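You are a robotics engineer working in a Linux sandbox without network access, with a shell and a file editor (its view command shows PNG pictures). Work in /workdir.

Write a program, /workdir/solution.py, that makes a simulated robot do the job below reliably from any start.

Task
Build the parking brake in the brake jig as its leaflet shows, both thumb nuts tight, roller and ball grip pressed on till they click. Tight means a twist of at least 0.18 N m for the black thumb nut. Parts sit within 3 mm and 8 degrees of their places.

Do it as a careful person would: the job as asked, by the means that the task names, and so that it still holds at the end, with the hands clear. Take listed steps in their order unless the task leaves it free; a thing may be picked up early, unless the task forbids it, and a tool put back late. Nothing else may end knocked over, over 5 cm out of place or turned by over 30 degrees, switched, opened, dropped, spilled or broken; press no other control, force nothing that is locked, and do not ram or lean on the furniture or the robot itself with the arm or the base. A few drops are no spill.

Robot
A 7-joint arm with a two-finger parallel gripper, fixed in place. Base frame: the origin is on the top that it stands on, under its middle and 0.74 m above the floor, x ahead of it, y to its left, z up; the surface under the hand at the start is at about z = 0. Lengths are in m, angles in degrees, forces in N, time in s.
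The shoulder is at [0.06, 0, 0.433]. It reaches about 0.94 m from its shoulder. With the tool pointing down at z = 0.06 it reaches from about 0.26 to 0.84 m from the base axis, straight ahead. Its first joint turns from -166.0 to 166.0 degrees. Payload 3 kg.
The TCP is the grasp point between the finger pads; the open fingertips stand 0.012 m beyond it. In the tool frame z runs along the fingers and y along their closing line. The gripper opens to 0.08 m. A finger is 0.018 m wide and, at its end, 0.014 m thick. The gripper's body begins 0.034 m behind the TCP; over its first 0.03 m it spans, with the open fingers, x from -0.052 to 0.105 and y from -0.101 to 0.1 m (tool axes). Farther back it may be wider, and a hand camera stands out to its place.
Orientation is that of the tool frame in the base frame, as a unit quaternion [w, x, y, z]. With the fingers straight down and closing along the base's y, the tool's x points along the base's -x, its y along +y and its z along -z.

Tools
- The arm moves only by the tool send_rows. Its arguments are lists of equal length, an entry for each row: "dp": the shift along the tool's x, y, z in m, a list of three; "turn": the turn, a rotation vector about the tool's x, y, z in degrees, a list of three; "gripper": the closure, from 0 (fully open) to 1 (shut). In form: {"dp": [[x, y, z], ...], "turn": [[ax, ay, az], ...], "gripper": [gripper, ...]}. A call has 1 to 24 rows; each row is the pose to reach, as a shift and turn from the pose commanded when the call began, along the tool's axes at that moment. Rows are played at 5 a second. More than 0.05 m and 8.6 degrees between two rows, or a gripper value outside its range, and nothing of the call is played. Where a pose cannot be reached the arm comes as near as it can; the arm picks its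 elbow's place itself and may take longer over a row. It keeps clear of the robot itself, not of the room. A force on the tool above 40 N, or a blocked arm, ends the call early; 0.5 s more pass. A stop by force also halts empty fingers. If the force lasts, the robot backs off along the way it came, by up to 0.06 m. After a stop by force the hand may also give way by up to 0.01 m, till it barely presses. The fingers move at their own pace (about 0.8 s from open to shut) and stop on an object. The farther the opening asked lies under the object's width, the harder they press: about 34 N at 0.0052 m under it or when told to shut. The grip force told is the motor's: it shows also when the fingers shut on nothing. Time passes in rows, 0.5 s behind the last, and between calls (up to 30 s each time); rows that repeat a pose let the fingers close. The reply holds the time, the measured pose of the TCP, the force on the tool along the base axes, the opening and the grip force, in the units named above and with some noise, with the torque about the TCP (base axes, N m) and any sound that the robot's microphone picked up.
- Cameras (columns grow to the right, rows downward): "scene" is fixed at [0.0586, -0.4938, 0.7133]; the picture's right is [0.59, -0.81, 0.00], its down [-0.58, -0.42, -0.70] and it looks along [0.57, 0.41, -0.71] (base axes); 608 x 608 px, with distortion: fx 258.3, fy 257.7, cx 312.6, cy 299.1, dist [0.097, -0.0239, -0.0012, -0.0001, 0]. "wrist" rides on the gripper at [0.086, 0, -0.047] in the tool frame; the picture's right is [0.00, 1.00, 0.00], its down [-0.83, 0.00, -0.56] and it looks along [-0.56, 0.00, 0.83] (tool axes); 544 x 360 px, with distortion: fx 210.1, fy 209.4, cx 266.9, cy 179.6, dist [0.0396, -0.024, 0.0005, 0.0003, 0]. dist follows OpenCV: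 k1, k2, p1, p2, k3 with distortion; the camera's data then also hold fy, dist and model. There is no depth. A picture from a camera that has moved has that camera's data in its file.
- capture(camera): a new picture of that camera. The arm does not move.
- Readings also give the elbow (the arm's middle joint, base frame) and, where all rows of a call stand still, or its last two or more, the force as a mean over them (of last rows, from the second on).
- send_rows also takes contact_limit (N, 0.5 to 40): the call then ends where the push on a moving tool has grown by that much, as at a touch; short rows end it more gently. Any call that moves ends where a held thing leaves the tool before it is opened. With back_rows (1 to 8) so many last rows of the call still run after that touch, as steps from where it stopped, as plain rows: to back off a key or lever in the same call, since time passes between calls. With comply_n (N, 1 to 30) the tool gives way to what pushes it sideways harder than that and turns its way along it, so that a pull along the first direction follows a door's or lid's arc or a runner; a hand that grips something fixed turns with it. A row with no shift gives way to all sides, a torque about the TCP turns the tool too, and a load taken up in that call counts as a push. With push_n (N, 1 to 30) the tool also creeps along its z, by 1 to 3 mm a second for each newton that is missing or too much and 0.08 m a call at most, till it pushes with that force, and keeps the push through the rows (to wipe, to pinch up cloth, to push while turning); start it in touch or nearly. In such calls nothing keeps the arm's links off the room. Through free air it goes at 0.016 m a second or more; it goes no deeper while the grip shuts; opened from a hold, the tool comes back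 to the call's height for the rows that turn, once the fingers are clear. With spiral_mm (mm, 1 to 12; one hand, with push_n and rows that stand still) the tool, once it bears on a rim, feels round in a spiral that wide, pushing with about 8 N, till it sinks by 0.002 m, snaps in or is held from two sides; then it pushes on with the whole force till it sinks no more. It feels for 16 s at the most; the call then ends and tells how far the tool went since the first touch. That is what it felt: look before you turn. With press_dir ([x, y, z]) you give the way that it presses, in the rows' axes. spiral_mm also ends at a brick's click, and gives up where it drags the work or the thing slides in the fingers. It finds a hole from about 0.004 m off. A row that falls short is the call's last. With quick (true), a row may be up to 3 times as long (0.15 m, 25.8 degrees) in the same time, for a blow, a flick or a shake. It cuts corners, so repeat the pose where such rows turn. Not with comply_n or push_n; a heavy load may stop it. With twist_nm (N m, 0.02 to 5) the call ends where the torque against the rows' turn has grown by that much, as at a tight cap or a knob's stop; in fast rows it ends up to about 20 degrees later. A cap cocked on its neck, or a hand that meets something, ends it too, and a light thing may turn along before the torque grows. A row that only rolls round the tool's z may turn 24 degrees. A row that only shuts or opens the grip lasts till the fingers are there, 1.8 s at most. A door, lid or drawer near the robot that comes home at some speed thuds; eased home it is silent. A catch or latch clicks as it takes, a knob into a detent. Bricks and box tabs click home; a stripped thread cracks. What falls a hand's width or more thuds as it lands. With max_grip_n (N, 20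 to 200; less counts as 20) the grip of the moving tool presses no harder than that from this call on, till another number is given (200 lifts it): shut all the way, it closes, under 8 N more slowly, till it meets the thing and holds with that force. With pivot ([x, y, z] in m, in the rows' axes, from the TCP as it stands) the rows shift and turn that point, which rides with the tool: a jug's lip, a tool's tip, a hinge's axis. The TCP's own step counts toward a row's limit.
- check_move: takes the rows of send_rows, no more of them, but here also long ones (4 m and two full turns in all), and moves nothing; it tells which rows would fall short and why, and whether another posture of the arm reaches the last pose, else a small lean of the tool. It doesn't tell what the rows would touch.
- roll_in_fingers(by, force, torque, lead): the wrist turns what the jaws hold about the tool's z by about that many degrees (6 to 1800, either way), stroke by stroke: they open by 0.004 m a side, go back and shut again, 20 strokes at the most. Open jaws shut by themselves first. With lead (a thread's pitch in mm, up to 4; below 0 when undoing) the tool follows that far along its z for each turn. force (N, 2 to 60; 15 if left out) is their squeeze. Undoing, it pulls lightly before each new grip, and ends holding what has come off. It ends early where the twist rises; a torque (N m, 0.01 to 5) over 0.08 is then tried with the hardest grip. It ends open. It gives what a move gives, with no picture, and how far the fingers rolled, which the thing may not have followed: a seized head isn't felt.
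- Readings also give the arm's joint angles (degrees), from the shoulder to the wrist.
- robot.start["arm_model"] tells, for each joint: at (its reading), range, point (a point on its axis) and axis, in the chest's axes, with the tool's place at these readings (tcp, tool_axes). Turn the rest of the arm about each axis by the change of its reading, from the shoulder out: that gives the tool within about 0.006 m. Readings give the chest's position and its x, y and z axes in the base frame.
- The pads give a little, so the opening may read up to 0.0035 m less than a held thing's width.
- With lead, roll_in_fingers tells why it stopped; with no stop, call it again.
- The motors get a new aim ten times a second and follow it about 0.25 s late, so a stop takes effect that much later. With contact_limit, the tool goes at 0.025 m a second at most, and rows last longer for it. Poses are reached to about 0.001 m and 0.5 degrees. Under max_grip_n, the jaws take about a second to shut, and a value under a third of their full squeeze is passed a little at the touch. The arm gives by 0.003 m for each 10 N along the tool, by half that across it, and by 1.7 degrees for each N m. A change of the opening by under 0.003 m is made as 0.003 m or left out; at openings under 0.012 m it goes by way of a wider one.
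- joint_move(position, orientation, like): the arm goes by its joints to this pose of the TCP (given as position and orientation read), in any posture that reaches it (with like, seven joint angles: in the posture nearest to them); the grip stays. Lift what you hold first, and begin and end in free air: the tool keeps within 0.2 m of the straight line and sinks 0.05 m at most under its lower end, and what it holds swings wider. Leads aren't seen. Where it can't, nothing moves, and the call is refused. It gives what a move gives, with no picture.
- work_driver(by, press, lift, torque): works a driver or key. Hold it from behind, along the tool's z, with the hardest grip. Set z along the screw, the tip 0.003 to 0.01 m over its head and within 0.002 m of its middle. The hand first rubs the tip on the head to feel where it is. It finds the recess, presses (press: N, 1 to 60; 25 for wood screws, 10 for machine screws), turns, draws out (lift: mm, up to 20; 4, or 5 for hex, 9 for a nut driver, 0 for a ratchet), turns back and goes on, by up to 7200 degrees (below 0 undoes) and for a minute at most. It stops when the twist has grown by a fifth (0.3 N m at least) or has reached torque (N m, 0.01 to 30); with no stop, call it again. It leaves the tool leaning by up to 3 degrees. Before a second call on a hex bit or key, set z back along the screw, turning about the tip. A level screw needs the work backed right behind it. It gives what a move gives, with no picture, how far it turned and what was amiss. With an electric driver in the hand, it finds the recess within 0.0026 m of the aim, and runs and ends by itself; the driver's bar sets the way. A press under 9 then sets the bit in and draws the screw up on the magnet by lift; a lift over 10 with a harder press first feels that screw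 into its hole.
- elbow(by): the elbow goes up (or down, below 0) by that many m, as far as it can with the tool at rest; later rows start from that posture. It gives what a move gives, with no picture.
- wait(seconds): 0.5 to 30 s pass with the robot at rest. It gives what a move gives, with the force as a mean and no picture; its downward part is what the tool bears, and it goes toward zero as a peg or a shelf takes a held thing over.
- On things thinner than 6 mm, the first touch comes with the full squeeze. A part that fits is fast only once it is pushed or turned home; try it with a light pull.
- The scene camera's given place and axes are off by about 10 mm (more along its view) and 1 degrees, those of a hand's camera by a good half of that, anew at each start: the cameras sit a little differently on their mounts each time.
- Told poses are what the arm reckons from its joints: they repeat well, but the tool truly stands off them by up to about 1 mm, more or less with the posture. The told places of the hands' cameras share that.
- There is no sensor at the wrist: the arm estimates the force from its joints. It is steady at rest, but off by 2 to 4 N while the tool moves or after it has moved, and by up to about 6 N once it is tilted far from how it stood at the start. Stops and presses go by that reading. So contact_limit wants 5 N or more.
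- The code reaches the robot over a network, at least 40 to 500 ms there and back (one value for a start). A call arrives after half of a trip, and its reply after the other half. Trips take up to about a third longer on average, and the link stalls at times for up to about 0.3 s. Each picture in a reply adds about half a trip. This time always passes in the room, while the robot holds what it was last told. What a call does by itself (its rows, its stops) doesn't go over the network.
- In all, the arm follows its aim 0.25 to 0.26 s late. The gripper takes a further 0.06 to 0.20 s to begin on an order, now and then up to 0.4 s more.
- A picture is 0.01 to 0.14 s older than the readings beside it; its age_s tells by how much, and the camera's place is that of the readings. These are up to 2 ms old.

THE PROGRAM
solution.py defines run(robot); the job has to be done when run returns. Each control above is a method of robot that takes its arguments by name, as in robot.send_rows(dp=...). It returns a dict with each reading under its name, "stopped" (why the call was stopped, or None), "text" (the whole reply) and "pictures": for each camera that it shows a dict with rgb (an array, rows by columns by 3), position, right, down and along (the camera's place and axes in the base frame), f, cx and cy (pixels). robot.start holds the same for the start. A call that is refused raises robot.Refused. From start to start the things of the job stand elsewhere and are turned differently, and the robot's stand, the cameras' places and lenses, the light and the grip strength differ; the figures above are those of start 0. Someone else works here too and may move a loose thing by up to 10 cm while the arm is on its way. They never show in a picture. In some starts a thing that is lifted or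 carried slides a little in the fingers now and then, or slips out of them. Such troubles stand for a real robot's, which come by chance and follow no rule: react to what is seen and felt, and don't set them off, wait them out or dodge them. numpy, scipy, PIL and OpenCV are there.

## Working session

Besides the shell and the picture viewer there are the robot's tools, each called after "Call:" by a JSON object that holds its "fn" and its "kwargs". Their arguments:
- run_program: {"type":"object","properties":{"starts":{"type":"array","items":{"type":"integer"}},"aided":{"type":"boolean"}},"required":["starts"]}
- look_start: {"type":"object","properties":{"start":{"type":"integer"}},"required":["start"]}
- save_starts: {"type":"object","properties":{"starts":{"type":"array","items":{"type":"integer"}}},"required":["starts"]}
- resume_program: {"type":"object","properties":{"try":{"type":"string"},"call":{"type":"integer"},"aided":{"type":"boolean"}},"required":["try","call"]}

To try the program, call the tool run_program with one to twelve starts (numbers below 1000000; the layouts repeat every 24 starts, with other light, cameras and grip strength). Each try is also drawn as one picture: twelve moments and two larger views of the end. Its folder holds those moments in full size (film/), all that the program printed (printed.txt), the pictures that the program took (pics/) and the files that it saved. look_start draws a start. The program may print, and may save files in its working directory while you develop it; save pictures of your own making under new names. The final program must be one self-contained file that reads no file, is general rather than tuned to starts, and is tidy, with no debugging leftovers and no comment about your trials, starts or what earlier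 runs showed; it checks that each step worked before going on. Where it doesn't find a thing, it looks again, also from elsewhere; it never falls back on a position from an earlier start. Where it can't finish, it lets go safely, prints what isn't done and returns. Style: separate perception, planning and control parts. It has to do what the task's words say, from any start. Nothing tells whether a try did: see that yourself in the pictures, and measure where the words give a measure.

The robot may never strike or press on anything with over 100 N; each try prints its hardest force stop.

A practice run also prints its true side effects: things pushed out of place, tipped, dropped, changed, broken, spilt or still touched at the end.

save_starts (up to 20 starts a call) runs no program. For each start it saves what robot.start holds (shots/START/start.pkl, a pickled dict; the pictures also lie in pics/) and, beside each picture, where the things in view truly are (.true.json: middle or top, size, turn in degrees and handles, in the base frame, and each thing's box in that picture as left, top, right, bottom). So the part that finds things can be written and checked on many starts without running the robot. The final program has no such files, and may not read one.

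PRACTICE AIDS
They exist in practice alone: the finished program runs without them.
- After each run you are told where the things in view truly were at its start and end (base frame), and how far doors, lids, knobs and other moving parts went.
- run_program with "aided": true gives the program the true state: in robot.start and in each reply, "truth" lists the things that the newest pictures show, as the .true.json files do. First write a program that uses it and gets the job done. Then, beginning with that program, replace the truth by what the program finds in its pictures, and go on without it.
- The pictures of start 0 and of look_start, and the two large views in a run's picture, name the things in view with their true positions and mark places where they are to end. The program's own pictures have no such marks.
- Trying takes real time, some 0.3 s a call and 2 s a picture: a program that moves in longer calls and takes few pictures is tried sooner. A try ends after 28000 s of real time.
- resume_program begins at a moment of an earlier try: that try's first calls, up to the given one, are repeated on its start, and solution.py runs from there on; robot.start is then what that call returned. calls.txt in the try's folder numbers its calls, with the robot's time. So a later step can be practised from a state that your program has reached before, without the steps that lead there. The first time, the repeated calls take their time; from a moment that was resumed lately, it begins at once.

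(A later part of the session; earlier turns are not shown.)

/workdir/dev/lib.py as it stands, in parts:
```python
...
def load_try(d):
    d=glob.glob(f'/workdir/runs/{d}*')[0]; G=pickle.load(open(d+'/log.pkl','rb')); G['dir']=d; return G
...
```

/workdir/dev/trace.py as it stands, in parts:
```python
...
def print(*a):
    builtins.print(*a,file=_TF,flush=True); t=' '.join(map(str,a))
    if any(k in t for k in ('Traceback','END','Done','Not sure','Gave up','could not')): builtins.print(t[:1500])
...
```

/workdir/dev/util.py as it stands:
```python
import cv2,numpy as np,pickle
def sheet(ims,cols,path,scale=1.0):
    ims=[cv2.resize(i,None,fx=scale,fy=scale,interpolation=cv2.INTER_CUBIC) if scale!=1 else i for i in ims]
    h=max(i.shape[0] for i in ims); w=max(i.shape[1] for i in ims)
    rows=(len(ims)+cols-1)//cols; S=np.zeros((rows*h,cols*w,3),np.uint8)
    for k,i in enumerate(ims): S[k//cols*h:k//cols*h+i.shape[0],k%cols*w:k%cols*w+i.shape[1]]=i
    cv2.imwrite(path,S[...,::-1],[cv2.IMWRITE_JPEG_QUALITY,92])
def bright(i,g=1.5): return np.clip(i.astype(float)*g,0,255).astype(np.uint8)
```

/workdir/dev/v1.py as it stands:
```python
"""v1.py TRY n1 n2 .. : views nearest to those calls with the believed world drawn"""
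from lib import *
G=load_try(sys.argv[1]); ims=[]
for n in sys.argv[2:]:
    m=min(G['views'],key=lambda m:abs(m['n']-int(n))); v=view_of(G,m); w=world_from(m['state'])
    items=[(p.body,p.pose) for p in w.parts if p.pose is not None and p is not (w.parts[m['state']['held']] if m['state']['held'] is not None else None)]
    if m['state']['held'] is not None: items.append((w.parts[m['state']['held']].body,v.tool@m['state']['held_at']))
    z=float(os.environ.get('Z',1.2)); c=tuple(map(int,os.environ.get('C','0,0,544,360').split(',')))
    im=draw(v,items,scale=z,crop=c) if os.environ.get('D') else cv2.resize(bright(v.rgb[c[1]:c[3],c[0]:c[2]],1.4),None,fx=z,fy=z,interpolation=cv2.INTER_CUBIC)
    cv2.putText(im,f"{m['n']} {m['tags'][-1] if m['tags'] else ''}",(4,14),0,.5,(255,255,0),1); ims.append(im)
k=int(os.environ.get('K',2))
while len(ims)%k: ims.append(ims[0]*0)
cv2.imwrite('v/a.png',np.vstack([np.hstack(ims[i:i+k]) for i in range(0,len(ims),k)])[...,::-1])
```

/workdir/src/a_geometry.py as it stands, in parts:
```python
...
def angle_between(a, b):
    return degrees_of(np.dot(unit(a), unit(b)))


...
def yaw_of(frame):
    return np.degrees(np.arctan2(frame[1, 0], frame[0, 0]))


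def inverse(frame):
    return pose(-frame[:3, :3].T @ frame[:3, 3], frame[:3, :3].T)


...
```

```bash
cd /workdir; sed -n 355,380p runs/030_start254/trace.txt | cut -c1-260; echo; sed -n 226,345p runs/030_start245/trace.txt | cut -c1-240
```

```text
    sight [ 0.1   0.09 -0.08] err[ 1.43 -0.7  -0.43] tilt 0/0
    #1324 in hand share 0.49 moved [-0.03 -0.21 -0.94] rv[ 0. -0.  0.] gap 24.6
  #1324 t2968 cpu284 put_on thumb nut
#1325 DROP thumb nut at [61. 35. 95.]
Trying again: a part slipped out of the fingers.
#1327 t2974 cpu284 recover 
  #1329 t2978 cpu284 find_again thumb nut
    saw thumb nut score 0.54/0.47 [ 70. 108.   8.] err[ 1.5  -0.64  0.43] tilt 179/180
#1351 t3023 cpu288 build_in thumb nut
    saw thumb nut score 0.46/0.25 [ 70. 108.   8.] err[ 1.26 -0.64  0.19] tilt 180/180
  #1360 t3041 cpu289 take thumb nut thumb nut
    grip lean 30 ways 1 1 w 25.6 cost 32.2 q[  36.   53.   13.   92.  -32.   65. -198.]
    sight [-0.22 -0.56 -0.02] err[ 1.03 -1.21  0.17] tilt 180/180
    #1370 in hand share 0.34 moved [ 0.03 -0.33 -0.38] rv[-0. -0.  0.] gap 25.0
  #1370 t3063 cpu291 put_on thumb nut
  #1370 t3063 cpu291 put_aside 
Trying again: there is no place to put the thumb nut down.
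#1370 t3063 cpu296 recover 
#1372 t3073 cpu296 build_in thumb nut
  #1372 t3073 cpu296 put_on thumb nut
  #1372 t3073 cpu296 put_aside 
Trying again: there is no place to put the thumb nut down.
#1372 t3073 cpu302 recover 
#1374 t3082 cpu302 build_in thumb nut
  #1374 t3082 cpu302 put_on thumb nut
  #1374 t3082 cpu302 put_aside 

Trying again: a part slipped out of the fingers.
#756 t1581 cpu202 recover 
  #758 t1585 cpu202 find_again cover
    saw cover score 0.62/0.25 [ -1. -52.  17.] err[-0.6   0.05 -0.15] tilt 0/0
#779 t1638 cpu215 review 
      view off [-0.05  0.03 -0.22] rv[ 0.02 -0.06  0.1 ] mount[-0.35  0.2 ]-0.5 lever[-0.17  0.65]1.1 shoe [-0.28  0.31]-0.9
      sits lever True share 0.49 shown 2.4 [-0.13  0.96  0.64] rv[-0.5 -0.5  1.4]
      sits shoe arm True share 0.65 shown 2.1 [-0.3   0.35  0.06] rv[ 0.1  0.1 -0.9]
      sits link True share 0.53 shown 2.3 [-0.38 -0.09  0.36] rv[-2.4  1.2 -0. ]
    open ['cover']
#788 t1651 cpu216 build_in cover
    saw cover score 0.62/0.19 [ -1. -52.  17.] err[-0.7   0.12 -0.15] tilt 0/0
  #797 t1670 cpu218 take cover cover
    grip PINCH lean 12 ways 2 2 w 58.4 cost 6.8 q[ -54.   20.    3.  171.  -54.    2. -127.]
    sight [-0.01  0.77  0.  ] err[-0.71  0.9  -0.15] tilt 0/0
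    #809 in hand share 0.43 moved [1.74 0.51 1.29] rv[-1.  -3.7 -4.8] gap 53.4
  #809 t1699 cpu225 put_on cover
  #809 t1699 cpu225 put_aside 
    #811 joint_move {} p[ 200.1 -436.3  103.8] F[ 1.1 -0.3  0.5] M[-0.1   0.12  0.04] gap0.0 stopped: the held thing left the tool; the commanded pose is now the measured one
Trying again: a part slipped out of the fingers.
#811 t1706 cpu226 recover 
  #813 t1710 cpu226 find_again cover
    saw cover score 0.72/0.55 [ 334. -147.   11.] err[-0.17 -0.19 -1.01] tilt 16/16
#836 t1756 cpu230 build_in cover
    saw cover score 0.73/0.64 [ 334. -147.   12.] err[-0.28  0.07 -0.56] tilt 16/16
  #845 t1774 cpu230 take cover cover
    grip lean 16 ways 1 1 w 42.0 cost 1.9 q[-85.  37.   5. 122.   8.  36. -16.]
    sight [ 0.26 -0.59 -0.01] err[-0.03 -0.52 -0.57] tilt 16/16
    #857 in hand share 0.65 moved [-0.02 -0.33 -0.29] rv[ 0.2 -0.3  0. ] gap 40.3
  #857 t1800 cpu231 put_on cover
    #861 in hand share 0.46 moved [0.02 0.11 0.03] rv[ 0.2 -0.1  0.2] gap 40.3
      view off [-0.22 -0.01  0.39] rv[ 0.09 -0.03  0.04] mount[-0.28  0.24]-0.5 lever[0.08 0.71]1.1 shoe [-0.39  0.09]-0.8
    #864 in hand share 0.47 moved [ 0.03 -0.05 -0.07] rv[0.1 0.  0. ] gap 40.3
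      view off [-0.05 -0.14  0.13] rv[0.08 0.01 0.04] mount[-0.33  0.5 ]-0.9 lever[0.22 0.6 ]1.0 shoe [-0.49 -0.1 ]-0.8
    #866 send_rows {'contact_limit': 7} p[ 282.5 -140.2   64.6] F[ 1.2 -0.5  1.7] M[-0.12  0.07  0.03] gap40.3 turn: [120.0, -320.0] / stopped in row 13: touch's line, as far along as the tool got
    #868 send_rows {'contact_limit': 12} p[ 282.3 -139.7   63.6] F[1.8 0.1 3. ] M[-0.11  0.05 -0.08] gap40.3 turn: [120.0, -320.0] / stopped in row 6: touch's line, as far along as the tool got
    #870 send_rows {'contact_limit': 12} p[ 282.9 -139.2   63.4] F[ 0.7 -0.3  1.5] M[-0.17  0.02 -0.03] gap40.3 turn: [120.0, -320.0] / stopped in row 5: touch's line, as far along as the tool got
    #872 send_rows {'contact_limit': 12} p[ 282.8 -140.6   63.2] F[1.3 0.9 2.1] M[-0.29  0.04 -0.03] gap40.3 turn: [120.0, -320.0] / stopped in row 5: touch's line, as far along as the tool got
    #874 send_rows {'contact_limit': 12} p[ 281.8 -139.4   63.4] F[1.4 0.4 2. ] M[-0.17  0.11 -0.05] gap40.3 turn: [120.0, -320.0] / stopped in row 5: touch's line, as far along as the tool got
    #876 send_rows {'contact_limit': 12} p[ 283.3 -139.3   63.4] F[-0.3 -0.6  1.5] M[-0.12 -0.05 -0.02] gap40.3 turn: [120.0, -320.0] / stopped in row 5: touch's line, as far along as the tool got
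    #878 send_rows {'contact_limit': 12} p[ 283.2 -138.4   63.6] F[-0.3 -4.6  2.1] M[-0.17 -0.03 -0.15] gap40.3 turn: [120.0, -320.0] / stopped in row 5: touch's line, as far along as the tool got
    #880 send_rows {'contact_limit': 12} p[ 282.8 -140.4   63.5] F[0.7 0.2 1.7] M[-0.02  0.07 -0.1 ] gap40.3 turn: [120.0, -320.0] / stopped in row 5: touch's line, as far along as the tool got
    #882 send_rows {'contact_limit': 12} p[ 282.4 -138.4   63.4] F[ 2.4 -2.2  1.7] M[-0.08 -0.1  -0.04] gap40.3 turn: [120.0, -320.0] / stopped in row 5: touch's line, as far along as the tool got
    #884 send_rows {'contact_limit': 12} p[ 283.4 -138.7   63.4] F[1.1 0.6 2.2] M[-0.28  0.13 -0.04] gap40.3 turn: [120.0, -320.0] / stopped in row 5: touch's line, as far along as the tool got
    #886 send_rows {'contact_limit': 12} p[ 283.3 -138.5   63.5] F[-1.  -2.   2.3] M[-0.2   0.15 -0.07] gap40.3 turn: [120.0, -320.0] / stopped in row 5: touch's line, as far along as the tool got
    #888 send_rows {'contact_limit': 12} p[ 282.6 -138.9   63.4] F[ 0.8 -0.1  1.6] M[-0.11  0.07 -0.05] gap40.3 turn: [120.0, -320.0] / stopped in row 5: touch's line, as far along as the tool got
    slide_on False off [0.28 0.84 2.52] F[ 0.8 -0.1  1.6]
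Trying again: the cover did not go onto its seat.
#889 t1852 cpu233 recover 
#891 t1856 cpu233 build_in cover
  #891 t1856 cpu233 put_on cover
  #891 t1856 cpu233 put_aside 
    #894 in hand share 0.38 moved [-0.05 -0.16 -0.52] rv[-0.  -1.6 -0.3] gap 40.3
#899 t1874 cpu233 review 
      view off [-0.33 -0.14 -0.6 ] rv[-0.34  0.25  0.16] mount[-0.76  0.9 ]-1.2 lever[-0.58  0.37]0.9 shoe [0.04 0.56]-0.9
      sits lever True share 0.47 shown 2.4 [-0.61  0.39  0.18] rv[-0.3 -0.1  0.9]
      sits shoe arm True share 0.59 shown 2.1 [-0.01  0.63  0.2 ] rv[-0.2  0.3 -1. ]
      sits link False share 0.25 shown 2.7 [-0.22  6.27  3.74] rv[21.8  9.  -1.2]
    open ['link']
#909 t1889 cpu234 build_in link
    obstacle collar {}
    saw collar score 0.73/0.30 [-10.   6.  41.] err[-0.13  0.67  0.45] tilt 0/0
  #918 t1907 cpu236 take collar
    grip lean 10 ways 1 1 w 17.8 cost 7.2 q[  7.  18. -17. 170.  31.   2. -58.]
    sight [ 0.07 -0.45  0.03] err[-0.06  0.22  0.48] tilt 0/0
    #928 in hand share 0.71 moved [ 0.   -0.02  0.28] rv[-0. -0. -0.] gap 16.6
  #928 t1933 cpu240 put_aside 
    #933 in hand share 0.63 moved [-0.   -0.06 -0.06] rv[ 0. -0.  0.] gap 16.6
    #935 send_rows {'contact_limit': 7} p[ 76.2 391.5  16. ] F[0.8 1.7 0.9] M[-0.2  -0.02  0.02] gap16.6 turn: [140.0, -280.0] / stopped in row 10: touch's line, as far along as the tool got
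#937 t1955 cpu242 build_in link
    obstacle collar {}
    saw collar score 0.42/0.15 [47.  6. 42.] err[ 0.41 -0.32  0.68] tilt 0/0
  #948 t1975 cpu244 take collar
    grip lean 10 ways 1 1 w 17.8 cost 7.0 q[-14.  17. -17. 167.  -3.   5. -29.]
    sight [-0.73  0.24  0.02] err[-0.32 -0.08  0.71] tilt 0/0
    #954 send_rows {'contact_limit': 7} p[ 292.1 -167.2   60.5] F[ 1.2 -0.2  1.2] M[-0.14  0.01 -0.05] gap26.7 turn: [210.0, -240.0] / stopped in row 8: touch's line, as far along as the tool got
Trying again: the fingers met something beside the collar.
#955 t1997 cpu247 recover 
#957 t2000 cpu247 review 
      view off [-0.18 -0.15 -0.47] rv[-0.19  0.25  0.05] mount[-0.87  0.84]-1.1 lever[-0.8  0.3]0.7 shoe [0.29 0.67]-0.9
      sits lever True share 0.48 shown 2.6 [-0.77  0.37  0.19] rv[-0.3 -0.3  0.9]
      sits shoe arm True share 0.60 shown 2.1 [0.26 0.78 0.16] rv[ 0.1  0.4 -1. ]
    open ['link']
#966 t2014 cpu248 build_in link
    obstacle collar {'collar': 1}
    saw collar score 0.44/0.18 [46.  5. 41.] err[-0.23  1.24 -0.07] tilt 0/0
  #975 t2031 cpu249 take collar
    grip lean 10 ways 1 1 w 17.8 cost 7.3 q[ -23.   17.  -14.  166.  -21.    6. -196.]
    sight [-0.53 -0.92  0.02] err[-0.76  0.32 -0.05] tilt 0/0
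    #981 send_rows {'contact_limit': 7} p[ 291.9 -166.5   60.3] F[3.1 1.2 1.9] M[-0.23  0.26 -0.14] gap26.7 turn: [360.0, -50.0] / stopped in row 8: touch's line, as far along as the tool got
Trying again: the fingers met something beside the collar.
#982 t2048 cpu251 recover 
#984 t2051 cpu251 review 
      view off [-0.27 -0.09 -0.65] rv[-0.1   0.29 -0.01] mount[-0.93  0.82]-1.2 lever[-0.94  0.11]0.4 shoe [0.4  0.71]-0.9
      sits lever True share 0.48 shown 2.6 [-0.89  0.18  0.15] rv[-0.3 -0.3  0.5]
      sits shoe arm True share 0.60 shown 2.1 [0.39 0.76 0.09] rv[-0.1  0.2 -1. ]
    open ['link']
#993 t2061 cpu251 build_in link
    obstacle shoe arm {'collar': 2}
    saw shoe arm score 0.43/0.18 [ 54. -29.  48.] err[-0.43  0.51 -0.21] tilt 0/0
  #1002 t2080 cpu253 take shoe arm
    grip lean 20 ways 1 1 w 9.8 cost 8.9 q[-46.  12.  -2. 168.   3.  20.  -1.]
    sight [ 0.19 -0.65  0.01] err[-0.24 -0.15 -0.21] tilt 0/0
    #1012 in hand share 0.44 moved [-0.11 -0.24  0.51] rv[0.3 0.1 0.2] gap 9.4
  #1012 t2102 cpu253 put_aside 
    #1015 in hand share 0.46 moved [-0.11  0.07  0.06] rv[ 0.  -0.1  0.2] gap 9.4
    #1017 send_rows {'contact_limit': 7} p[ -82.7 -410.6   36. ] F[ 2.5  0.5 -0.3] M[-0.29  0.16  0.11] gap9.4 turn: [200.0, -210.0] / stopped in row 10: touch's line, as far along as the tool got
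#1019 t2118 cpu254 build_in shoe arm
    obstacle collar {'collar': 1}
    MISSED collar score 0.13/0.05  err[300.24 242.32  24.95] tilt 0/0
  #1028 t2133 cpu255 find_again link
    saw link score 0.58/0.47 [ 49. -19.  28.] err[ 0.8  -0.34  1.36] tilt 52/128
  #1050 t2168 cpu258 find_again collar
    saw collar score 0.58/0.26 [ 289. -296.   16.] err[-0.17 -0.16 -0.65] tilt 0/0
    saw collar score 0.59/0.32 [ 289. -296.   16.] err[ 0.   -0.28 -0.65] tilt 0/0
  #1151 t2360 cpu280 take collar
    grip lean 0 ways 1 1 w 17.8 cost 6.4 q[-104.   31.   -0.  141.    1.    8.   39.]
    sight [-0.22 -0.16  0.03] err[-0.22 -0.45 -0.62] tilt 0/0
    #1162 in hand share 0.67 moved [-0.02 -0.09 -1.12] rv[-0. -0. -0.] gap 16.6
  #1162 t2383 cpu281 put_aside 
```

```bash
cd /workdir/dev; cat > /tmp/a.py <<'EOF'
from lib import *
G=load_try('030_start242')
for m in G['views'][:40]:
    st=m['state']; J=st['poses'][0]
    print(m['n'],m['tags'],None if J is None else (J[:3,3]*1000).round(),None if J is None else round(yaw_of(J),1),[None if p is None else ((p[:2,3]*1000).round(),round(yaw_of(p))) for p in st['poses'][1:4]],(m['tool'][:3,3]*1000).round())
EOF
PYTHONPATH=. python3 /tmp/a.py; K=3 Z=0.9 python3 v1.py 030_start242 3 6 9 12 15 18 21 73 76
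```

```text
Traceback (most recent call last):
  File "/tmp/a.py", line 1, in <module>
    from lib import *
  File "/workdir/dev/lib.py", line 3, in <module>
    from util import *
  File "/workdir/dev/util.py", line 1, in <module>
    import cv2,numpy as np,pickle
ModuleNotFoundError: No module named 'cv2'
```

View /workdir/dev/v/a.png

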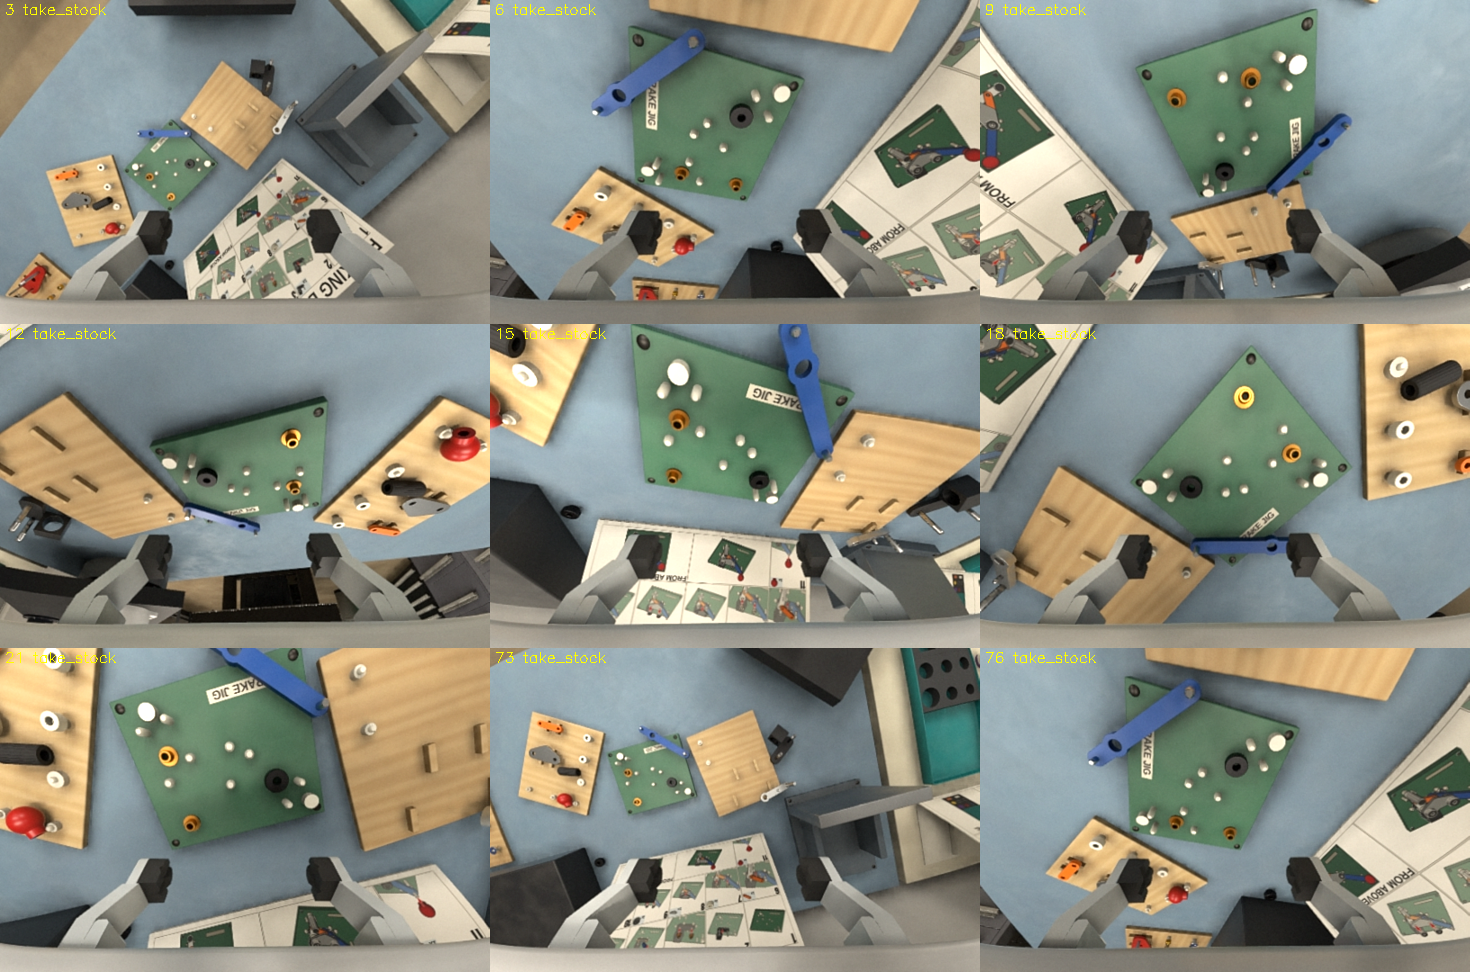

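```bash
cd /workdir/dev; cp /tmp/a.py tmp_a.py; python3 tmp_a.py; cat lib.py
```

```text
3 ['take_stock '] None None [None, None, None] [473.  97. 438.]
6 ['take_stock '] [515. -69.   0.] 133.7 [(array([ 420., -216.]), 134), None, None] [487. -53. 164.]
9 ['take_stock '] [515. -69.   0.] 133.7 [(array([ 420., -216.]), 134), None, None] [531. -97. 164.]
12 ['take_stock '] [515. -69.   0.] 133.7 [(array([ 420., -216.]), 134), None, None] [567. -39. 156.]
15 ['take_stock '] [515. -69.   0.] 133.7 [(array([ 420., -216.]), 134), None, None] [ 485. -122.  156.]
18 ['take_stock '] [515. -69.   0.] 133.7 [(array([ 420., -216.]), 134), None, None] [486. -70. 146.]
21 ['take_stock '] [515. -69.   0.] 133.7 [(array([ 420., -216.]), 134), None, None] [541. -55. 146.]
24 ['take_stock '] [514. -78.   0.] 138.6 [(array([ 420., -216.]), 134), None, None] [ 708. -398.  214.]
28 ['take_stock '] [514. -78.   0.] 138.6 [(array([ 420., -216.]), 134), None, None] [ 582. -295.  215.]
31 ['take_stock '] [514. -78.   0.] 138.6 [(array([ 420., -216.]), 134), None, None] [ 444. -186.  215.]
34 ['take_stock '] [514. -78.   0.] 138.6 [(array([ 420., -216.]), 134), None, None] [340. -84. 208.]
38 ['take_stock '] [514. -78.   0.] 138.6 [(array([ 420., -216.]), 134), None, None] [303.  62. 156.]
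41 ['take_stock '] [514. -78.   0.] 138.6 [(array([ 420., -216.]), 134), None, None] [310. 209. 208.]
44 ['take_stock '] [514. -78.   0.] 138.6 [(array([ 420., -216.]), 134), None, None] [415.  72. 215.]
47 ['take_stock '] [514. -78.   0.] 138.6 [(array([ 420., -216.]), 134), None, None] [ 685. -165.  215.]
50 ['take_stock '] [514. -78.   0.] 138.6 [(array([ 420., -216.]), 134), None, None] [ 804. -275.  215.]
53 ['take_stock '] [514. -78.   0.] 138.6 [(array([ 420., -216.]), 134), None, None] [ 855. -118.  215.]
56 ['take_stock '] [514. -78.   0.] 138.6 [(array([ 420., -216.]), 134), None, None] [731.   7. 215.]
59 ['take_stock '] [514. -78.   0.] 138.6 [(array([ 420., -216.]), 134), None, None] [581. 140. 215.]
62 ['take_stock '] [514. -78.   0.] 138.6 [(array([ 420., -216.]), 134), None, None] [431. 272. 215.]
65 ['take_stock '] [515. -78.   0.] 138.3 [(array([ 420., -216.]), 134), (array([ 606., -315.]), 106), (array([354.,  76.]), 145)] [501. 231. 152.]
68 ['take_stock '] [515. -78.   0.] 138.3 [(array([ 420., -216.]), 134), (array([ 606., -315.]), 106), (array([354.,  76.]), 145)] [505. 232. 151.]
73 ['take_stock '] [515. -78.   0.] 138.3 [(array([ 420., -216.]), 134), (array([ 606., -315.]), 106), (array([354.,  76.]), 145)] [466. 124. 438.]
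76 ['take_stock '] [511. -74.   0.] -42.4 [(array([596.,  79.]), -42), (array([ 606., -315.]), 106), (array([354.,  76.]), 145)] [484. -57. 164.]
79 ['take_stock '] [511. -74.   0.] -42.4 [(array([596.,  79.]), -42), (array([ 606., -315.]), 106), (array([354.,  76.]), 145)] [ 527. -102.  164.]
82 ['take_stock '] [511. -74.   0.] -42.4 [(array([596.,  79.]), -42), (array([ 606., -315.]), 106), (array([354.,  76.]), 145)] [563. -44. 156.]
85 ['take_stock '] [511. -74.   0.] -42.4 [(array([596.,  79.]), -42), (array([ 606., -315.]), 106), (array([354.,  76.]), 145)] [ 481. -126.  156.]
88 ['take_stock '] [511. -74.   0.] -42.4 [(array([596.,  79.]), -42), (array([ 606., -315.]), 106), (array([354.,  76.]), 145)] [482. -74. 146.]
91 ['take_stock '] [511. -74.   0.] -42.4 [(array([596.,  79.]), -42), (array([ 606., -315.]), 106), (array([354.,  76.]), 145)] [537. -59. 145.]
95 ['take_stock '] [499. -95.   0.] -44.8 [(array([596.,  79.]), -42), (array([ 606., -315.]), 106), (array([354.,  76.]), 145)] [341. 260. 264.]
99 ['take_stock '] [499. -95.   0.] -44.8 [(array([596.,  79.]), -42), (array([ 606., -315.]), 106), (array([354.,  76.]), 145)] [479. 134. 214.]
102 ['take_stock '] [499. -95.   0.] -44.8 [(array([596.,  79.]), -42), (array([ 606., -315.]), 106), (array([354.,  76.]), 145)] [607.   8. 215.]
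105 ['take_stock '] [499. -95.   0.] -44.8 [(array([596.,  79.]), -42), (array([ 606., -315.]), 106), (array([354.,  76.]), 145)] [ 727. -112.  215.]
108 ['take_stock '] [499. -95.   0.] -44.8 [(array([596.,  79.]), -42), (array([ 606., -315.]), 106), (array([354.,  76.]), 145)] [ 837. -239.  215.]
111 ['take_stock '] [499. -95.   0.] -44.8 [(array([596.,  79.]), -42), (array([ 606., -315.]), 106), (array([354.,  76.]), 145)] [ 743. -353.  215.]
114 ['take_stock '] [499. -95.   0.] -44.8 [(array([596.,  79.]), -42), (array([ 606., -315.]), 106), (array([354.,  76.]), 145)] [ 624. -242.  215.]
117 ['take_stock '] [499. -95.   0.] -44.8 [(array([596.,  79.]), -42), (array([ 606., -315.]), 106), (array([354.,  76.]), 145)] [369.  11. 215.]
120 ['take_stock '] [499. -95.   0.] -44.8 [(array([596.,  79.]), -42), (array([ 606., -315.]), 106), (array([354.,  76.]), 145)] [270. 165. 258.]
123 ['take_stock '] [499. -95.   0.] -44.8 [(array([596.,  79.]), -42), (array([ 606., -315.]), 106), (array([354.,  76.]), 145)] [315.  76. 181.]
126 ['take_stock '] [499. -95.   0.] -44.8 [(array([596.,  79.]), -42), (array([ 606., -315.]), 106), (array([354.,  76.]), 145)] [ 340. -186.  208.]
import sys,glob,pickle,time,os
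sys.path[:0]=['/workdir/dev']
from util import *
_src=''.join(open(f).read() for f in sorted(glob.glob('/workdir/src/*.py')))
open('/workdir/dev/_all.py','w').write(_src)
from _all import *
np.set_printoptions(suppress=True,linewidth=170,precision=2)
def survey(s): return pickle.load(open(glob.glob(f'/workdir/runs/0[01][09]_start{s}/log.pkl')[0],'rb'))
def show(T): return f"{np.round(T[:3,3]*1000,2)} rv {np.round(turn_vector(T[:3,:3]),2)}"
COL=dict(bench=(70,100,140),wood=(200,170,110),green=(0,130,0),blue=(0,0,255),red=(255,0,0),orange=(255,130,0),black=(0,0,0),grey=(255,255,255))
def classmap(v):
    L=np.stack([v.likeness(m) for m in COL]+[np.full(v.rgb.shape[:2],.3)],2)
    return (L/L.sum(2,keepdims=True))**2@np.array(list(COL.values())+[(255,0,255)])/((L/L.sum(2,keepdims=True))**2).sum(2,keepdims=True)
def draw(v,items,scale=4,margin=8,gain=1.5,crop=None,size=None,others=()):
    U=[]
    for body,T in items:
        idx=body.outline(apply(inverse(T),v.eye),T[2,:3],3000)[0]; P=apply(T,body.edge_points[idx]); U.append(v.project(P)[0][v.sees(P,others)])
    U=np.vstack(U)
    if crop: x0,y0,x1,y1=crop
    elif not len(U): x0,y0,x1,y1=0,0,*v.rgb.shape[1::-1]
    else: x0,y0=np.maximum(U.min(0)-margin,0).astype(int); x1,y1=np.minimum(U.max(0)+margin,v.rgb.shape[1::-1]).astype(int)
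    if size: scale=size/max(x1-x0,y1-y0)
    im=cv2.resize(bright(v.rgb[y0:y1,x0:x1],gain),None,fx=scale,fy=scale,interpolation=cv2.INTER_CUBIC); w=2 if scale>2.5 else 1
    for u in U:
        x,y=np.round((u-[x0,y0]+.5)*scale-.5-(w-1)/2).astype(int); im[max(y,0):max(y+w,0),max(x,0):max(x+w,0)]=(255,255,0)
    return im
def ray(v,u):
    K=np.array([[v.focal[0],0,v.centre[0]],[0,v.focal[1],v.centre[1]],[0,0,1]])
    x=cv2.undistortPoints(np.array([[u]],float),K,v.distortion)[0,0]
    return v.eye,v.pose[:3,:3]@unit([x[0],x[1],1])
def tri(obs):
    A=np.zeros((3,3));b=np.zeros(3)
    for v,u in obs:
        o,d=ray(v,u); M=np.eye(3)-np.outer(d,d); A+=M; b+=M@o
    return np.linalg.solve(A,b)
def onplane(v,u,J,axis,val):
    o,d=ray(v,u); o=apply(inverse(J),o); d=d@J[:3,:3]; return (o+d*(val/1000-o[axis])/d[axis])*1000
def fit_dims(make,dims,groups,free,reaches=(2,1.5,1,1,1),dsig=1.5):
    """groups: [T,views,slack(,others)] one pose each"""
    d0=dict(dims); dims=dict(dims); nf=len(free); n=nf+6*len(groups); acc=np.zeros(n)
    L=np.diag(1/np.r_[[dsig]*nf,np.concatenate([g[2] for g in groups])]**2)
    for reach in reaches:
        so=make(dims); body=Body(so,surface_step=.05); D=[]
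        for k in free:
            s2=make({**dims,k:dims[k]+0.02}); disp=np.zeros_like(body.edge_points)
            for j,(a,b) in enumerate(zip(so,s2)):
                sel=body.edge_solid==j
                if not sel.any() or (a.corners.shape==b.corners.shape and np.allclose(a.corners,b.corners,atol=1e-9)): continue
                N=body.edge_normals[sel]; P=body.edge_points[sel]; off=np.zeros((len(P),2))
                for f in (0,1):
                    pl=b.planes[(N[:,f]@b.planes[:,:3].T).argmax(1)]; off[:,f]=-((P*pl[:,:3]).sum(1)+pl[:,3])
                    pl=a.planes[(N[:,f]@a.planes[:,:3].T).argmax(1)]; off[:,f]+=((P*pl[:,:3]).sum(1)+pl[:,3])
                disp[sel]=np.einsum('nij,nj->ni',np.linalg.pinv(N),off)/0.02
            D.append(disp)
        D=np.stack(D,1); from scipy.spatial import cKDTree; tree=cKDTree(body.edge_points); H=L.copy(); b=-L@acc
        for j,g in enumerate(groups):
            T=g[0]
            for v in g[1]:
                o=Outline(v,body,T,g[3] if len(g)>3 else (),2000)
                if not len(o.points): continue
                P,A,d,w,_=o.match(T,reach); J=np.zeros((len(P),n)); J[:,:nf]=np.einsum('nfi,ni->nf',D[tree.query(o.points)[1]],A@T[:3,:3])
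                J[:,nf+6*j:nf+6*j+6]=motion_rates(P,A,T[:3,3]); H+=J.T@(J*w[:,None]); b+=J.T@(w*d)
        st=np.linalg.solve(H,b); acc+=st
        for k,x in zip(free,st): dims[k]+=x
        for j,g in enumerate(groups): g[0]=nudged(g[0],st[nf+6*j:nf+6*j+6],g[0][:3,3])
    print({k:round(float(dims[k]),2) for k in free})
    return dims,Body(make(dims),surface_step=.05)
TN={'mount':'studded brake mount','bush':'flanged bronze bush','lever':'long blue brake lever','shoe arm':'silver shoe arm','link':'orange toggle link','collar':'white nylon collar','cover':'grey brake cover','thumb nut':'black thumb nut','roller':'fluted shoe roller','ball grip':'red ball grip','first board':'first brake kitting board','second board':'second brake kitting board','leaflet':'brake leaflet'}
def truth_of(L):
    d={}
    for l in L:
        for t in l['truth'] or []: d[t['name'],tuple(np.round(t['centre'],2))]=t
    return list(d.values())
def err(kind,T,truth):
    c=apply(T,kind.body.centre); ts=[t for t in truth if t['name']==TN[kind.name]]
    if not ts: return 999,0,0
    t=min(ts,key=lambda t:np.linalg.norm(c-t['centre'])); tilt=angle_between(T[:3,2],EZ)
    return np.linalg.norm(c-t['centre'])*1000,tilt,t['tilt']
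def survey2(s):
    J,X,b,n,L=pickle.load(open(sorted(glob.glob(f'/workdir/runs/*_start{s}/log.pkl'))[-1],'rb'))
    vs=[View(l['pic'],b,X) for l in L]
    for v in vs: v.hand=fingers(v.told@inverse(CAMERA),.08)
    return J,vs,n,L

def fit_pose(body,frame,views,others=(),**o): return Fit([(body,frame)],views,others,**o).pose
def agreement(body,frame,views,others=()):
    f=Fit([(body,frame)],views,others,reaches=()); return f.share,f.shown
import json
def load_try(d):
    d=glob.glob(f'/workdir/runs/{d}*')[0]; G=pickle.load(open(d+'/log.pkl','rb')); G['dir']=d; return G
def view_of(G,m):
    if isinstance(m,int): m=next(x for x in G['views'] if x['n']==m)
    f=sorted(glob.glob(G['dir']+'/pics/*_wrist.png'),key=lambda f:int(f.split('/')[-1].split('_')[0]))[[x['n'] for x in G['views']].index(m['n'])-len(G['views'])][:-4]; p=json.load(open(f+'.json')); p['rgb']=cv2.imread(f+'.png')[...,::-1].copy()
    v=View(p,m['state']['bench'],m['state']['mounting'] if m['n']>30 else G['views'][-1]['state']['mounting'],m['state'].get('camera',CAMERA)); v.hand=fingers(v.tool,m['gap']); v.meta=m; return v
def world_from(st):
    w=World()
    for t,p in zip([w.jig,w.leaflet]+w.boards+w.parts,st['poses']): t.pose=p[0] if isinstance(p,tuple) else p
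    for seat,k in zip(w.seats,st.get('seats',())): seat.part=None if k is None else w.parts[k]
    return w
```

```bash
cd /workdir/dev; cat ../src/b1_shapes.py; cat > tmp_a.py <<'EOF'
from lib import *
seen={}
for d in sorted(glob.glob('/workdir/runs/02[0-9]_start*'))+sorted(glob.glob('/workdir/runs/030_start*')):
    try: G=pickle.load(open(d+'/log.pkl','rb')); J=G['views'][-1]['state']['poses'][0]
    except Exception as e: continue
    s=int(d.split('start')[-1]); 
    if J is None or s%24 in seen: continue
    seen[s%24]=1
    print(s%24,(J[:2,3]*1000).round(),round(yaw_of(J)),round(angle_between(J[:3,1],J[:3,3])))
EOF
python3 tmp_a.py
```

```text
# ======================================================================================================================
# Shapes (mm). A part's z is up when it is built in; the jig's x runs along its label and its y towards the leaflet.
# ======================================================================================================================

STUD_PITCH, LINK_PITCH = 56, 46.6
JIG_PLATE = box((-97.7, 97.7), (-86.7, 86.7), (0, 14), 'green')
JIG = Body(
    [JIG_PLATE, box((-70.4, 0.3), (-71.3, -58.5), (13.9, 14.15), 'grey')]
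    + [pin(x, y, 4.9, 14, 23.2, 'grey', 1.65, 3.3) for x, y in
       ((-26.3, -1.7), (-8, -14.5), (2, 24.5), (36, -14.5), (67.5, 5))]
    + [pin(x, y, 4.05, 14, 33.4, 'grey', 1.55, 3.1) for x, y in
       ((-72.05, 40.75), (-54.35, 61.9), (44.5, -54.5), (71.6, -49.75))]
    + [pin(x, y, 8.1, 14, 25, 'grey') for x, y in ((-80.8, 66.2), (60.5, -65.8))]
    + [pin(x, y, 5.1, 14, 14.8, 'black') for x in (-89, 89) for y in (-78, 78)], edge_step=1.6 * MM)

BOARD_PLATE = box((-94.5, 94.5), (-114.5, 114.5), (0, 10), 'wood')
FIRST_BOARD = Body(
    [BOARD_PLATE] + [box((x - 4, x + 4), (y - 16, y + 16), (10, 18), 'wood') for x, y in
                     ((-63.5, 88), (36, 88), (-49.5, 23), (8, 23))]
    + [pin(66, y, r, 10, top, 'grey') for y in (-32, -87) for r, top in ((6, 18), (3, 23))], edge_step=3 * MM)
SECOND_BOARD = Body(
    [BOARD_PLATE] + [box((x - 4, x + 4), ys, (10, 18), 'wood') for x in (16, 44) for ys in ((-42.5, 12), (-108, -76))]
    + [pin(x, y, r, 10, top, 'grey') for x, y, foot in
       ((-65, 88, 6), (-5, 88, 6), (62, 85, 6), (-68, 28, 9), (-67.5, -33, 6), (-67.5, -89, 6))
       for r, top in ((foot, 18), (3, 23))], edge_step=3 * MM)
COLLAR_PEGS = (-67.5, -33, 23), (-67.5, -89, 23)
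LEAFLET = Body([Solid([(x, y, z) for x in (-210, 210) for y, z in ((0, 0), (0, 3), (150, 265), (193, 0))], 'grey')],
               edge_step=5 * MM, surface_step=0.02)

# The bench's fixtures and the wall, in the jig's frame, and the robot's own stand, in the base frame.
FIXTURES = Body([box((250, 668), (142, 520), (0, 104)), box((-547, -333), (158, 432), (0, 14)),
                 box((-550, -326), (171, 206), (0, 212)), box((-528, -352), (206, 375), (0, 105)),
                 box((-900, -600), (-100, 520), (0, 270)),
                 box((468, 700), (-112, 132), (0, 30)), box((490, 700), (-112, 132), (0, 95)),
                 box((-900, 900), (515, 600), (0, 1500))], edge_step=0.5, surface_step=0.04)
STAND = Body([box((-200, 151), (-133, 219), (72, 104)), pin(0, 0, 130, 0, 72, None), pin(-140, 205, 45, 104, 1200, None),
              pin(60, 0, 78, 104, 250, None, 20, 90), box((-90, 60), (-95, 95), (104, 200)),
              pin(60, 0, 62, 250, 520, None)], edge_step=0.5, surface_step=0.02)

# The hand, in the tool frame. The finger is the one on the +y side, shut.
PALM = Body([Solid([(sx * x, sy * y, z) for sx in (-1, 1) for sy in (-1, 1)
                    for x, y, z in ((19, 94, -34), (22, 102, -42), (24, 104, -78), (32, 100, -105), (32, 45, -126))], None),
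             box((-52, 30), (-18, 18), (-110, -46)),
             Solid([(x, y, z) for y in (-16, 16) for x, z in
                    ((72, -66), (99, -50), (116, -72), (90, -90), (30, -110), (30, -95))], None)],
            edge_step=0.05, surface_step=9 * MM)
FINGER = Body([box((-9, 9), (0, 14.5), (-6, 12)),
               Solid([(sx * x, y, z) for sx in (-1, 1) for x, y, z in
                      ((9, 0, -6), (9, 15, -3), (10.5, 26, -24), (10.5, 26, -36), (10.5, 2, -36))], None)],
              edge_step=1.2 * MM, surface_step=4 * MM)
CAMERA = pose((0.0857, 0, -0.0477), turn(EY, -34.2) @ turn(EZ, 90))
DOWN = np.diag([-1.0, 1.0, -1.0])


def fingers(tool, gap):
    return [(FINGER, tool @ flat_pose(0, side * gap / 2, 0, 90 - 90 * side)) for side in (1, -1)]


def bores(xs, radius, top, material):
    return [bore(x, 0, radius, 0, top, material) for x in xs]


MOUNT = Body([slab([(0, 0, 14), (STUD_PITCH, 0, 14)], 0, 7.6, 'black'), box((30.1, 61.9), (0, 49.9), (0, 7.6), 'black'),
              box((30.1, 61.9), (14.2, 49.9), (7.6, 33.5), 'black')]
             + [pin(x, 0, 3.9, 7.6, 36, 'black') for x in (0, STUD_PITCH)]
             + [pin(x, 0, 3.95, 36, 49.8, 'grey', 0.9, 3) for x in (0, STUD_PITCH)])
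BUSH = Body([pin(0, 0, 9.9, 0, 3.1, 'orange', bevel=0.8), pin(0, 0, 5.8, 3.1, 13.6, 'orange')]
            + bores([0], 4, 13.6, 'orange'))
LEVER = Body([pin(0, 0, 12, 0, 9.8, 'blue'), slab([(28, 0, 9), (-95, 0, 9)], 0, 9.8, 'blue'),
              pin(28, 0, 2.5, 9.8, 20.5, 'grey', 0.5, 1), pin(-95, 0, 3.55, 9.8, 24, 'grey', 0.5, 1)]
             + bores([0], 6.35, 9.8, 'blue'))
SHOE_ARM = Body([pin(0, 0, 12, 0, 9.8, 'grey'), slab([(0, 0, 9), (72, 0, 9)], 0, 9.8, 'grey'),
                 pin(40, 0, 2.5, 9.8, 20.5, 'grey', 0.5, 1), pin(72, 0, 4.9, 9.8, 46, 'grey', 0.5, 1)]
                + bores([0], 6.35, 9.8, 'grey'), shiny=True)
LINK = Body([slab([(0, 0, 8), (LINK_PITCH, 0, 8)], 0, 6.8, 'orange')] + bores([0, LINK_PITCH], 3.3, 6.8, 'orange'))
COLLAR = Body([pin(0, 0, 8.9, 0, 10.7, 'grey')] + bores([0], 4.1, 10.7, 'grey'))
COVER = Body([slab([(0, 0, 13), (STUD_PITCH, 0, 13), (STUD_PITCH / 2, -18, 11)], 0, 5.7, 'grey')]
             + bores([0, STUD_PITCH], 4.3, 5.7, 'grey'), shiny=True)
NUT = Body([pin(0, 0, 12.8, 6, 15.3, 'black'), pin(0, 0, 7.8, 0, 6, 'black')] + bores([0], 4.2, 15.3, 'black'))
ROLLER = Body([pin(0, 0, 11, 0, 45.5, 'black')])
BALL = Body([sphere(21.1, 15.7, 'red'), pin(0, 0, 9, 0, 12, 'red')])


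class Kind:
    """A sort of part: its body, its main colour, how it mostly rests, and points within it and on its skin."""

    def __init__(self, name, body, material, rest=np.eye(3), round_=False, flips=()):
        self.name, self.body, self.material, self.rest, self.round = name, body, material, rest, round_
        self.flips = [np.eye(4)] + [nudged(np.eye(4), np.r_[0, 0, 0, np.pi * axis], body.centre) for axis in flips]
        self.grid = Grid(body.corners.min(0) - 4 * MM, body.corners.max(0) + 5 * MM, 1 * MM)
        self.skin = body.surface[::1 + len(body.surface) // 60]
        points = np.random.default_rng(0).permutation(self.grid.points.reshape(-1, 3))[:8000]
        depth = np.min([solid.distance(points) for solid in body.solids if solid.material == material], axis=0)
        self.inside = points[np.abs(depth + 1.5 * MM) < 0.9 * MM][:80]

    @cached_property
    def distances(self):
        return np.stack([self.body.distance(layer) for layer in self.grid.points]).astype(np.float32)

    @cached_property
    def faces(self):
        """Points all over the skin, and the ways that they face."""
        skin = np.abs(self.distances) < 0.5 * MM
        normals = unit(np.stack(np.gradient(self.distances), -1)[skin])
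        points = self.grid.points[skin] - self.distances[skin][:, None] * normals
        return np.random.default_rng(0).permutation(np.stack([points, normals], 1))[:1500].swapaxes(0, 1)

    def likenesses(self, frame, step=15):
        """The poses in which the part is just as it is in this one."""
        frames = frame @ np.array(self.flips)
        if not self.round:
            return frames
        return np.array([frame @ flat_pose(0, 0, 0, np.degrees(np.arctan2(frame[2, 1], frame[2, 0])) + spin)
                         for frame in frames for spin in range(0, 360, step)])

    def likeness_near(self, frame, other):
        """The likeness of a pose that is turned least from another pose."""
        frame = min(self.likenesses(frame), key=lambda likeness: apart(likeness, other)[1])
        return pose(frame[:3, 3], align(other[:3, 2], frame[:3, 2]) @ other[:3, :3]) if self.round else frame


class Furnishing:
    """A sort of thing that stands level, with points just inside and just outside of its main colour."""
    round = False

    def __init__(self, name, body, material, probes):
        self.name, self.body, self.material, (self.inside, self.outside) = name, body, material, probes


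def frame_of_points(xs, ys, z, inset):
    """Points along a rectangle, drawn in by inset (mm)."""
    xs, ys = (np.linspace(low + inset, high - inset, 9) for low, high in (xs, ys))
    return np.array([(x, y, z) for x in xs for y in ys if x in xs[[0, -1]] or y in ys[[0, -1]]]) * MM


def plate_probes(half_x, half_y, top, blanks=()):
    xs, ys = (-half_x, half_x), (-half_y, half_y)
    return (np.vstack([frame_of_points(xs, ys, top, inset) for inset in (5, 22)]),
            np.vstack([frame_of_points(xs, ys, top, -7), np.reshape(blanks, (-1, 3)) * MM]))


def leaflet_probes():
    def border(inset):
        sides = [(side * (210 - inset), 0.492 * up, 0.87 * up) for side in (-1, 1) for up in range(10, 130, 15)]
        return np.array(sides + [(x, 0.7 * inset, max(0, 1.2 * inset)) for x in range(-200, 201, 20)]) * MM
    return np.vstack([border(6), border(20)]), border(-12)


ON_ITS_SIDE = turn(EY, 90)
KINDS = {kind.name: kind for kind in (
    Furnishing('jig', JIG, 'green', plate_probes(97.7, 86.7, 14, [(x, -65, 14) for x in range(-67, 0, 6)])),
    Furnishing('first board', FIRST_BOARD, 'wood', plate_probes(94.5, 114.5, 10)),
    Furnishing('second board', SECOND_BOARD, 'wood', plate_probes(94.5, 114.5, 10)),
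    Furnishing('leaflet', LEAFLET, 'grey', leaflet_probes()),
    Kind('mount', MOUNT, 'black'), Kind('bush', BUSH, 'orange', round_=True), Kind('lever', LEVER, 'blue'),
    Kind('shoe arm', SHOE_ARM, 'grey'), Kind('link', LINK, 'orange', flips=(EX, EY, EZ)),
    Kind('collar', COLLAR, 'grey', round_=True, flips=(EY,)), Kind('cover', COVER, 'grey', flips=(EY,)),
    Kind('thumb nut', NUT, 'black', round_=True),
    Kind('roller', ROLLER, 'black', ON_ITS_SIDE, True), Kind('ball grip', BALL, 'red', ON_ITS_SIDE, True))}
12 [421. 285.] 0 56
5 [ 286. -120.] -90 23
6 [420. 285.] 0 56
7 [285. 280.] -90 45
8 [470. 134.] 0 74
9 [285. 280.] -90 45
11 [421. 185.] 0 66
3 [470. 235.] 0 63
15 [285. 280.] -90 44
17 [400.  -3.] -135 45
19 [472. 235.] 0 64
23 [421. 285.] 0 56
10 [364. -39.] -135 39
13 [498. -95.] -45 56
14 [420. 285.] 0 56
0 [364. -39.] -135 39
1 [400.  -3.] -135 45
2 [498. -95.] -45 56
4 [400.  -3.] -135 45
16 [284. 180.] -90 32
18 [470. 234.] 0 63
20 [364. -39.] -135 39
21 [497. -96.] -45 56
22 [420. 284.] 0 56
```

```bash
cd /workdir/dev; cat > tmp_a.py <<'EOF'
from lib import *
for d in sorted(glob.glob('/workdir/runs/02[0-9]_start*'))+sorted(glob.glob('/workdir/runs/030_start*')):
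    try: G=pickle.load(open(d+'/log.pkl','rb')); J=G['views'][-1]['state']['poses'][0]
    except Exception as e: continue
    if G['views'][0]['n']>10: continue
    m=next(m for m in G['views'] if m['state']['poses'][0] is not None); R=m['state']['poses'][0]
    print(d[-12:],m['n'],((R-J)[:2,3]*1000).round(),round(yaw_of(inverse(J)@R),1),end=' | ')
EOF
python3 tmp_a.py
```

```text
022_start101 6 [5. 1.] 0.2 | 022_start102 6 [-4.  2.] 2.3 | 022_start103 6 [ 5. -1.] -1.6 | 022_start104 6 [5. 0.] 0.4 | 022_start105 6 [-0. -7.] -1.8 | 022_start107 6 [0. 2.] 0.3 | /022_start99 6 [-7.  3.] 1.5 | 023_start111 7 [-3. -2.] 0.3 | 023_start113 6 [10. -4.] 0.0 | 023_start115 6 [ -7. -11.] 0.7 | 023_start119 6 [-10.  -6.] 0.6 | 023_start127 6 [-7. -8.] -0.7 | 023_start129 6 [-1. -4.] -0.8 | 023_start130 6 [-0.  7.] -0.2 | 026_start109 6 [2. 7.] 1.8 | 026_start110 6 [ 4. -7.] 0.6 | 026_start120 6 [-1. -5.] 0.1 | 026_start121 6 [ 5. -4.] 0.4 | 026_start122 6 [-3.  6.] -0.3 | 026_start124 6 [-8.  2.] 0.5 | 026_start125 7 [ 2. -7.] 0.5 | 027_start112 6 [5. 6.] 0.8 | 027_start114 6 [-3. -1.] 1.6 | 027_start116 6 [-11.  -3.] 0.0 | 027_start117 6 [-5.  4.] 0.3 | 027_start118 6 [-3. -2.] 0.4 | 027_start139 6 [-3. -3.] -0.1 | 027_start151 6 [-4.  3.] -1.2 | 028_start240 6 [3. 2.] 0.5 | 028_start241 6 [ 5. -4.] 0.6 | 028_start243 6 [-0. -4.] 1.5 | 028_start244 6 [ 7. -1.] 1.6 | 028_start246 6 [13. -3.] -0.3 | 028_start247 6 [-1.  4.] -1.3 | 028_start248 6 [0. 7.] 0.6 | 029_start249 7 [-2. -1.] -0.7 | 029_start250 6 [ 4. 12.] -0.6 | 029_start251 6 [ 4. -2.] 0.6 | 029_start252 6 [-2. -3.] 0.8 | 029_start255 6 [ 3. -6.] -1.9 | 029_start256 6 [-8. -0.] -1.6 | 029_start257 6 [-5.  9.] 1.1 | 030_start242 6 [16. 25.] 178.6 | 030_start245 6 [1. 7.] -0.1 | 030_start253 6 [1. 3.] -0.3 | 030_start254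 6 [2. 5.] -0.3 | 030_start258 6 [ 4. -1.] 1.5 | 030_start259 6 [ 2. 11.] 0.8 | 030_start260 6 [-4.  4.] -0.0 | 
```

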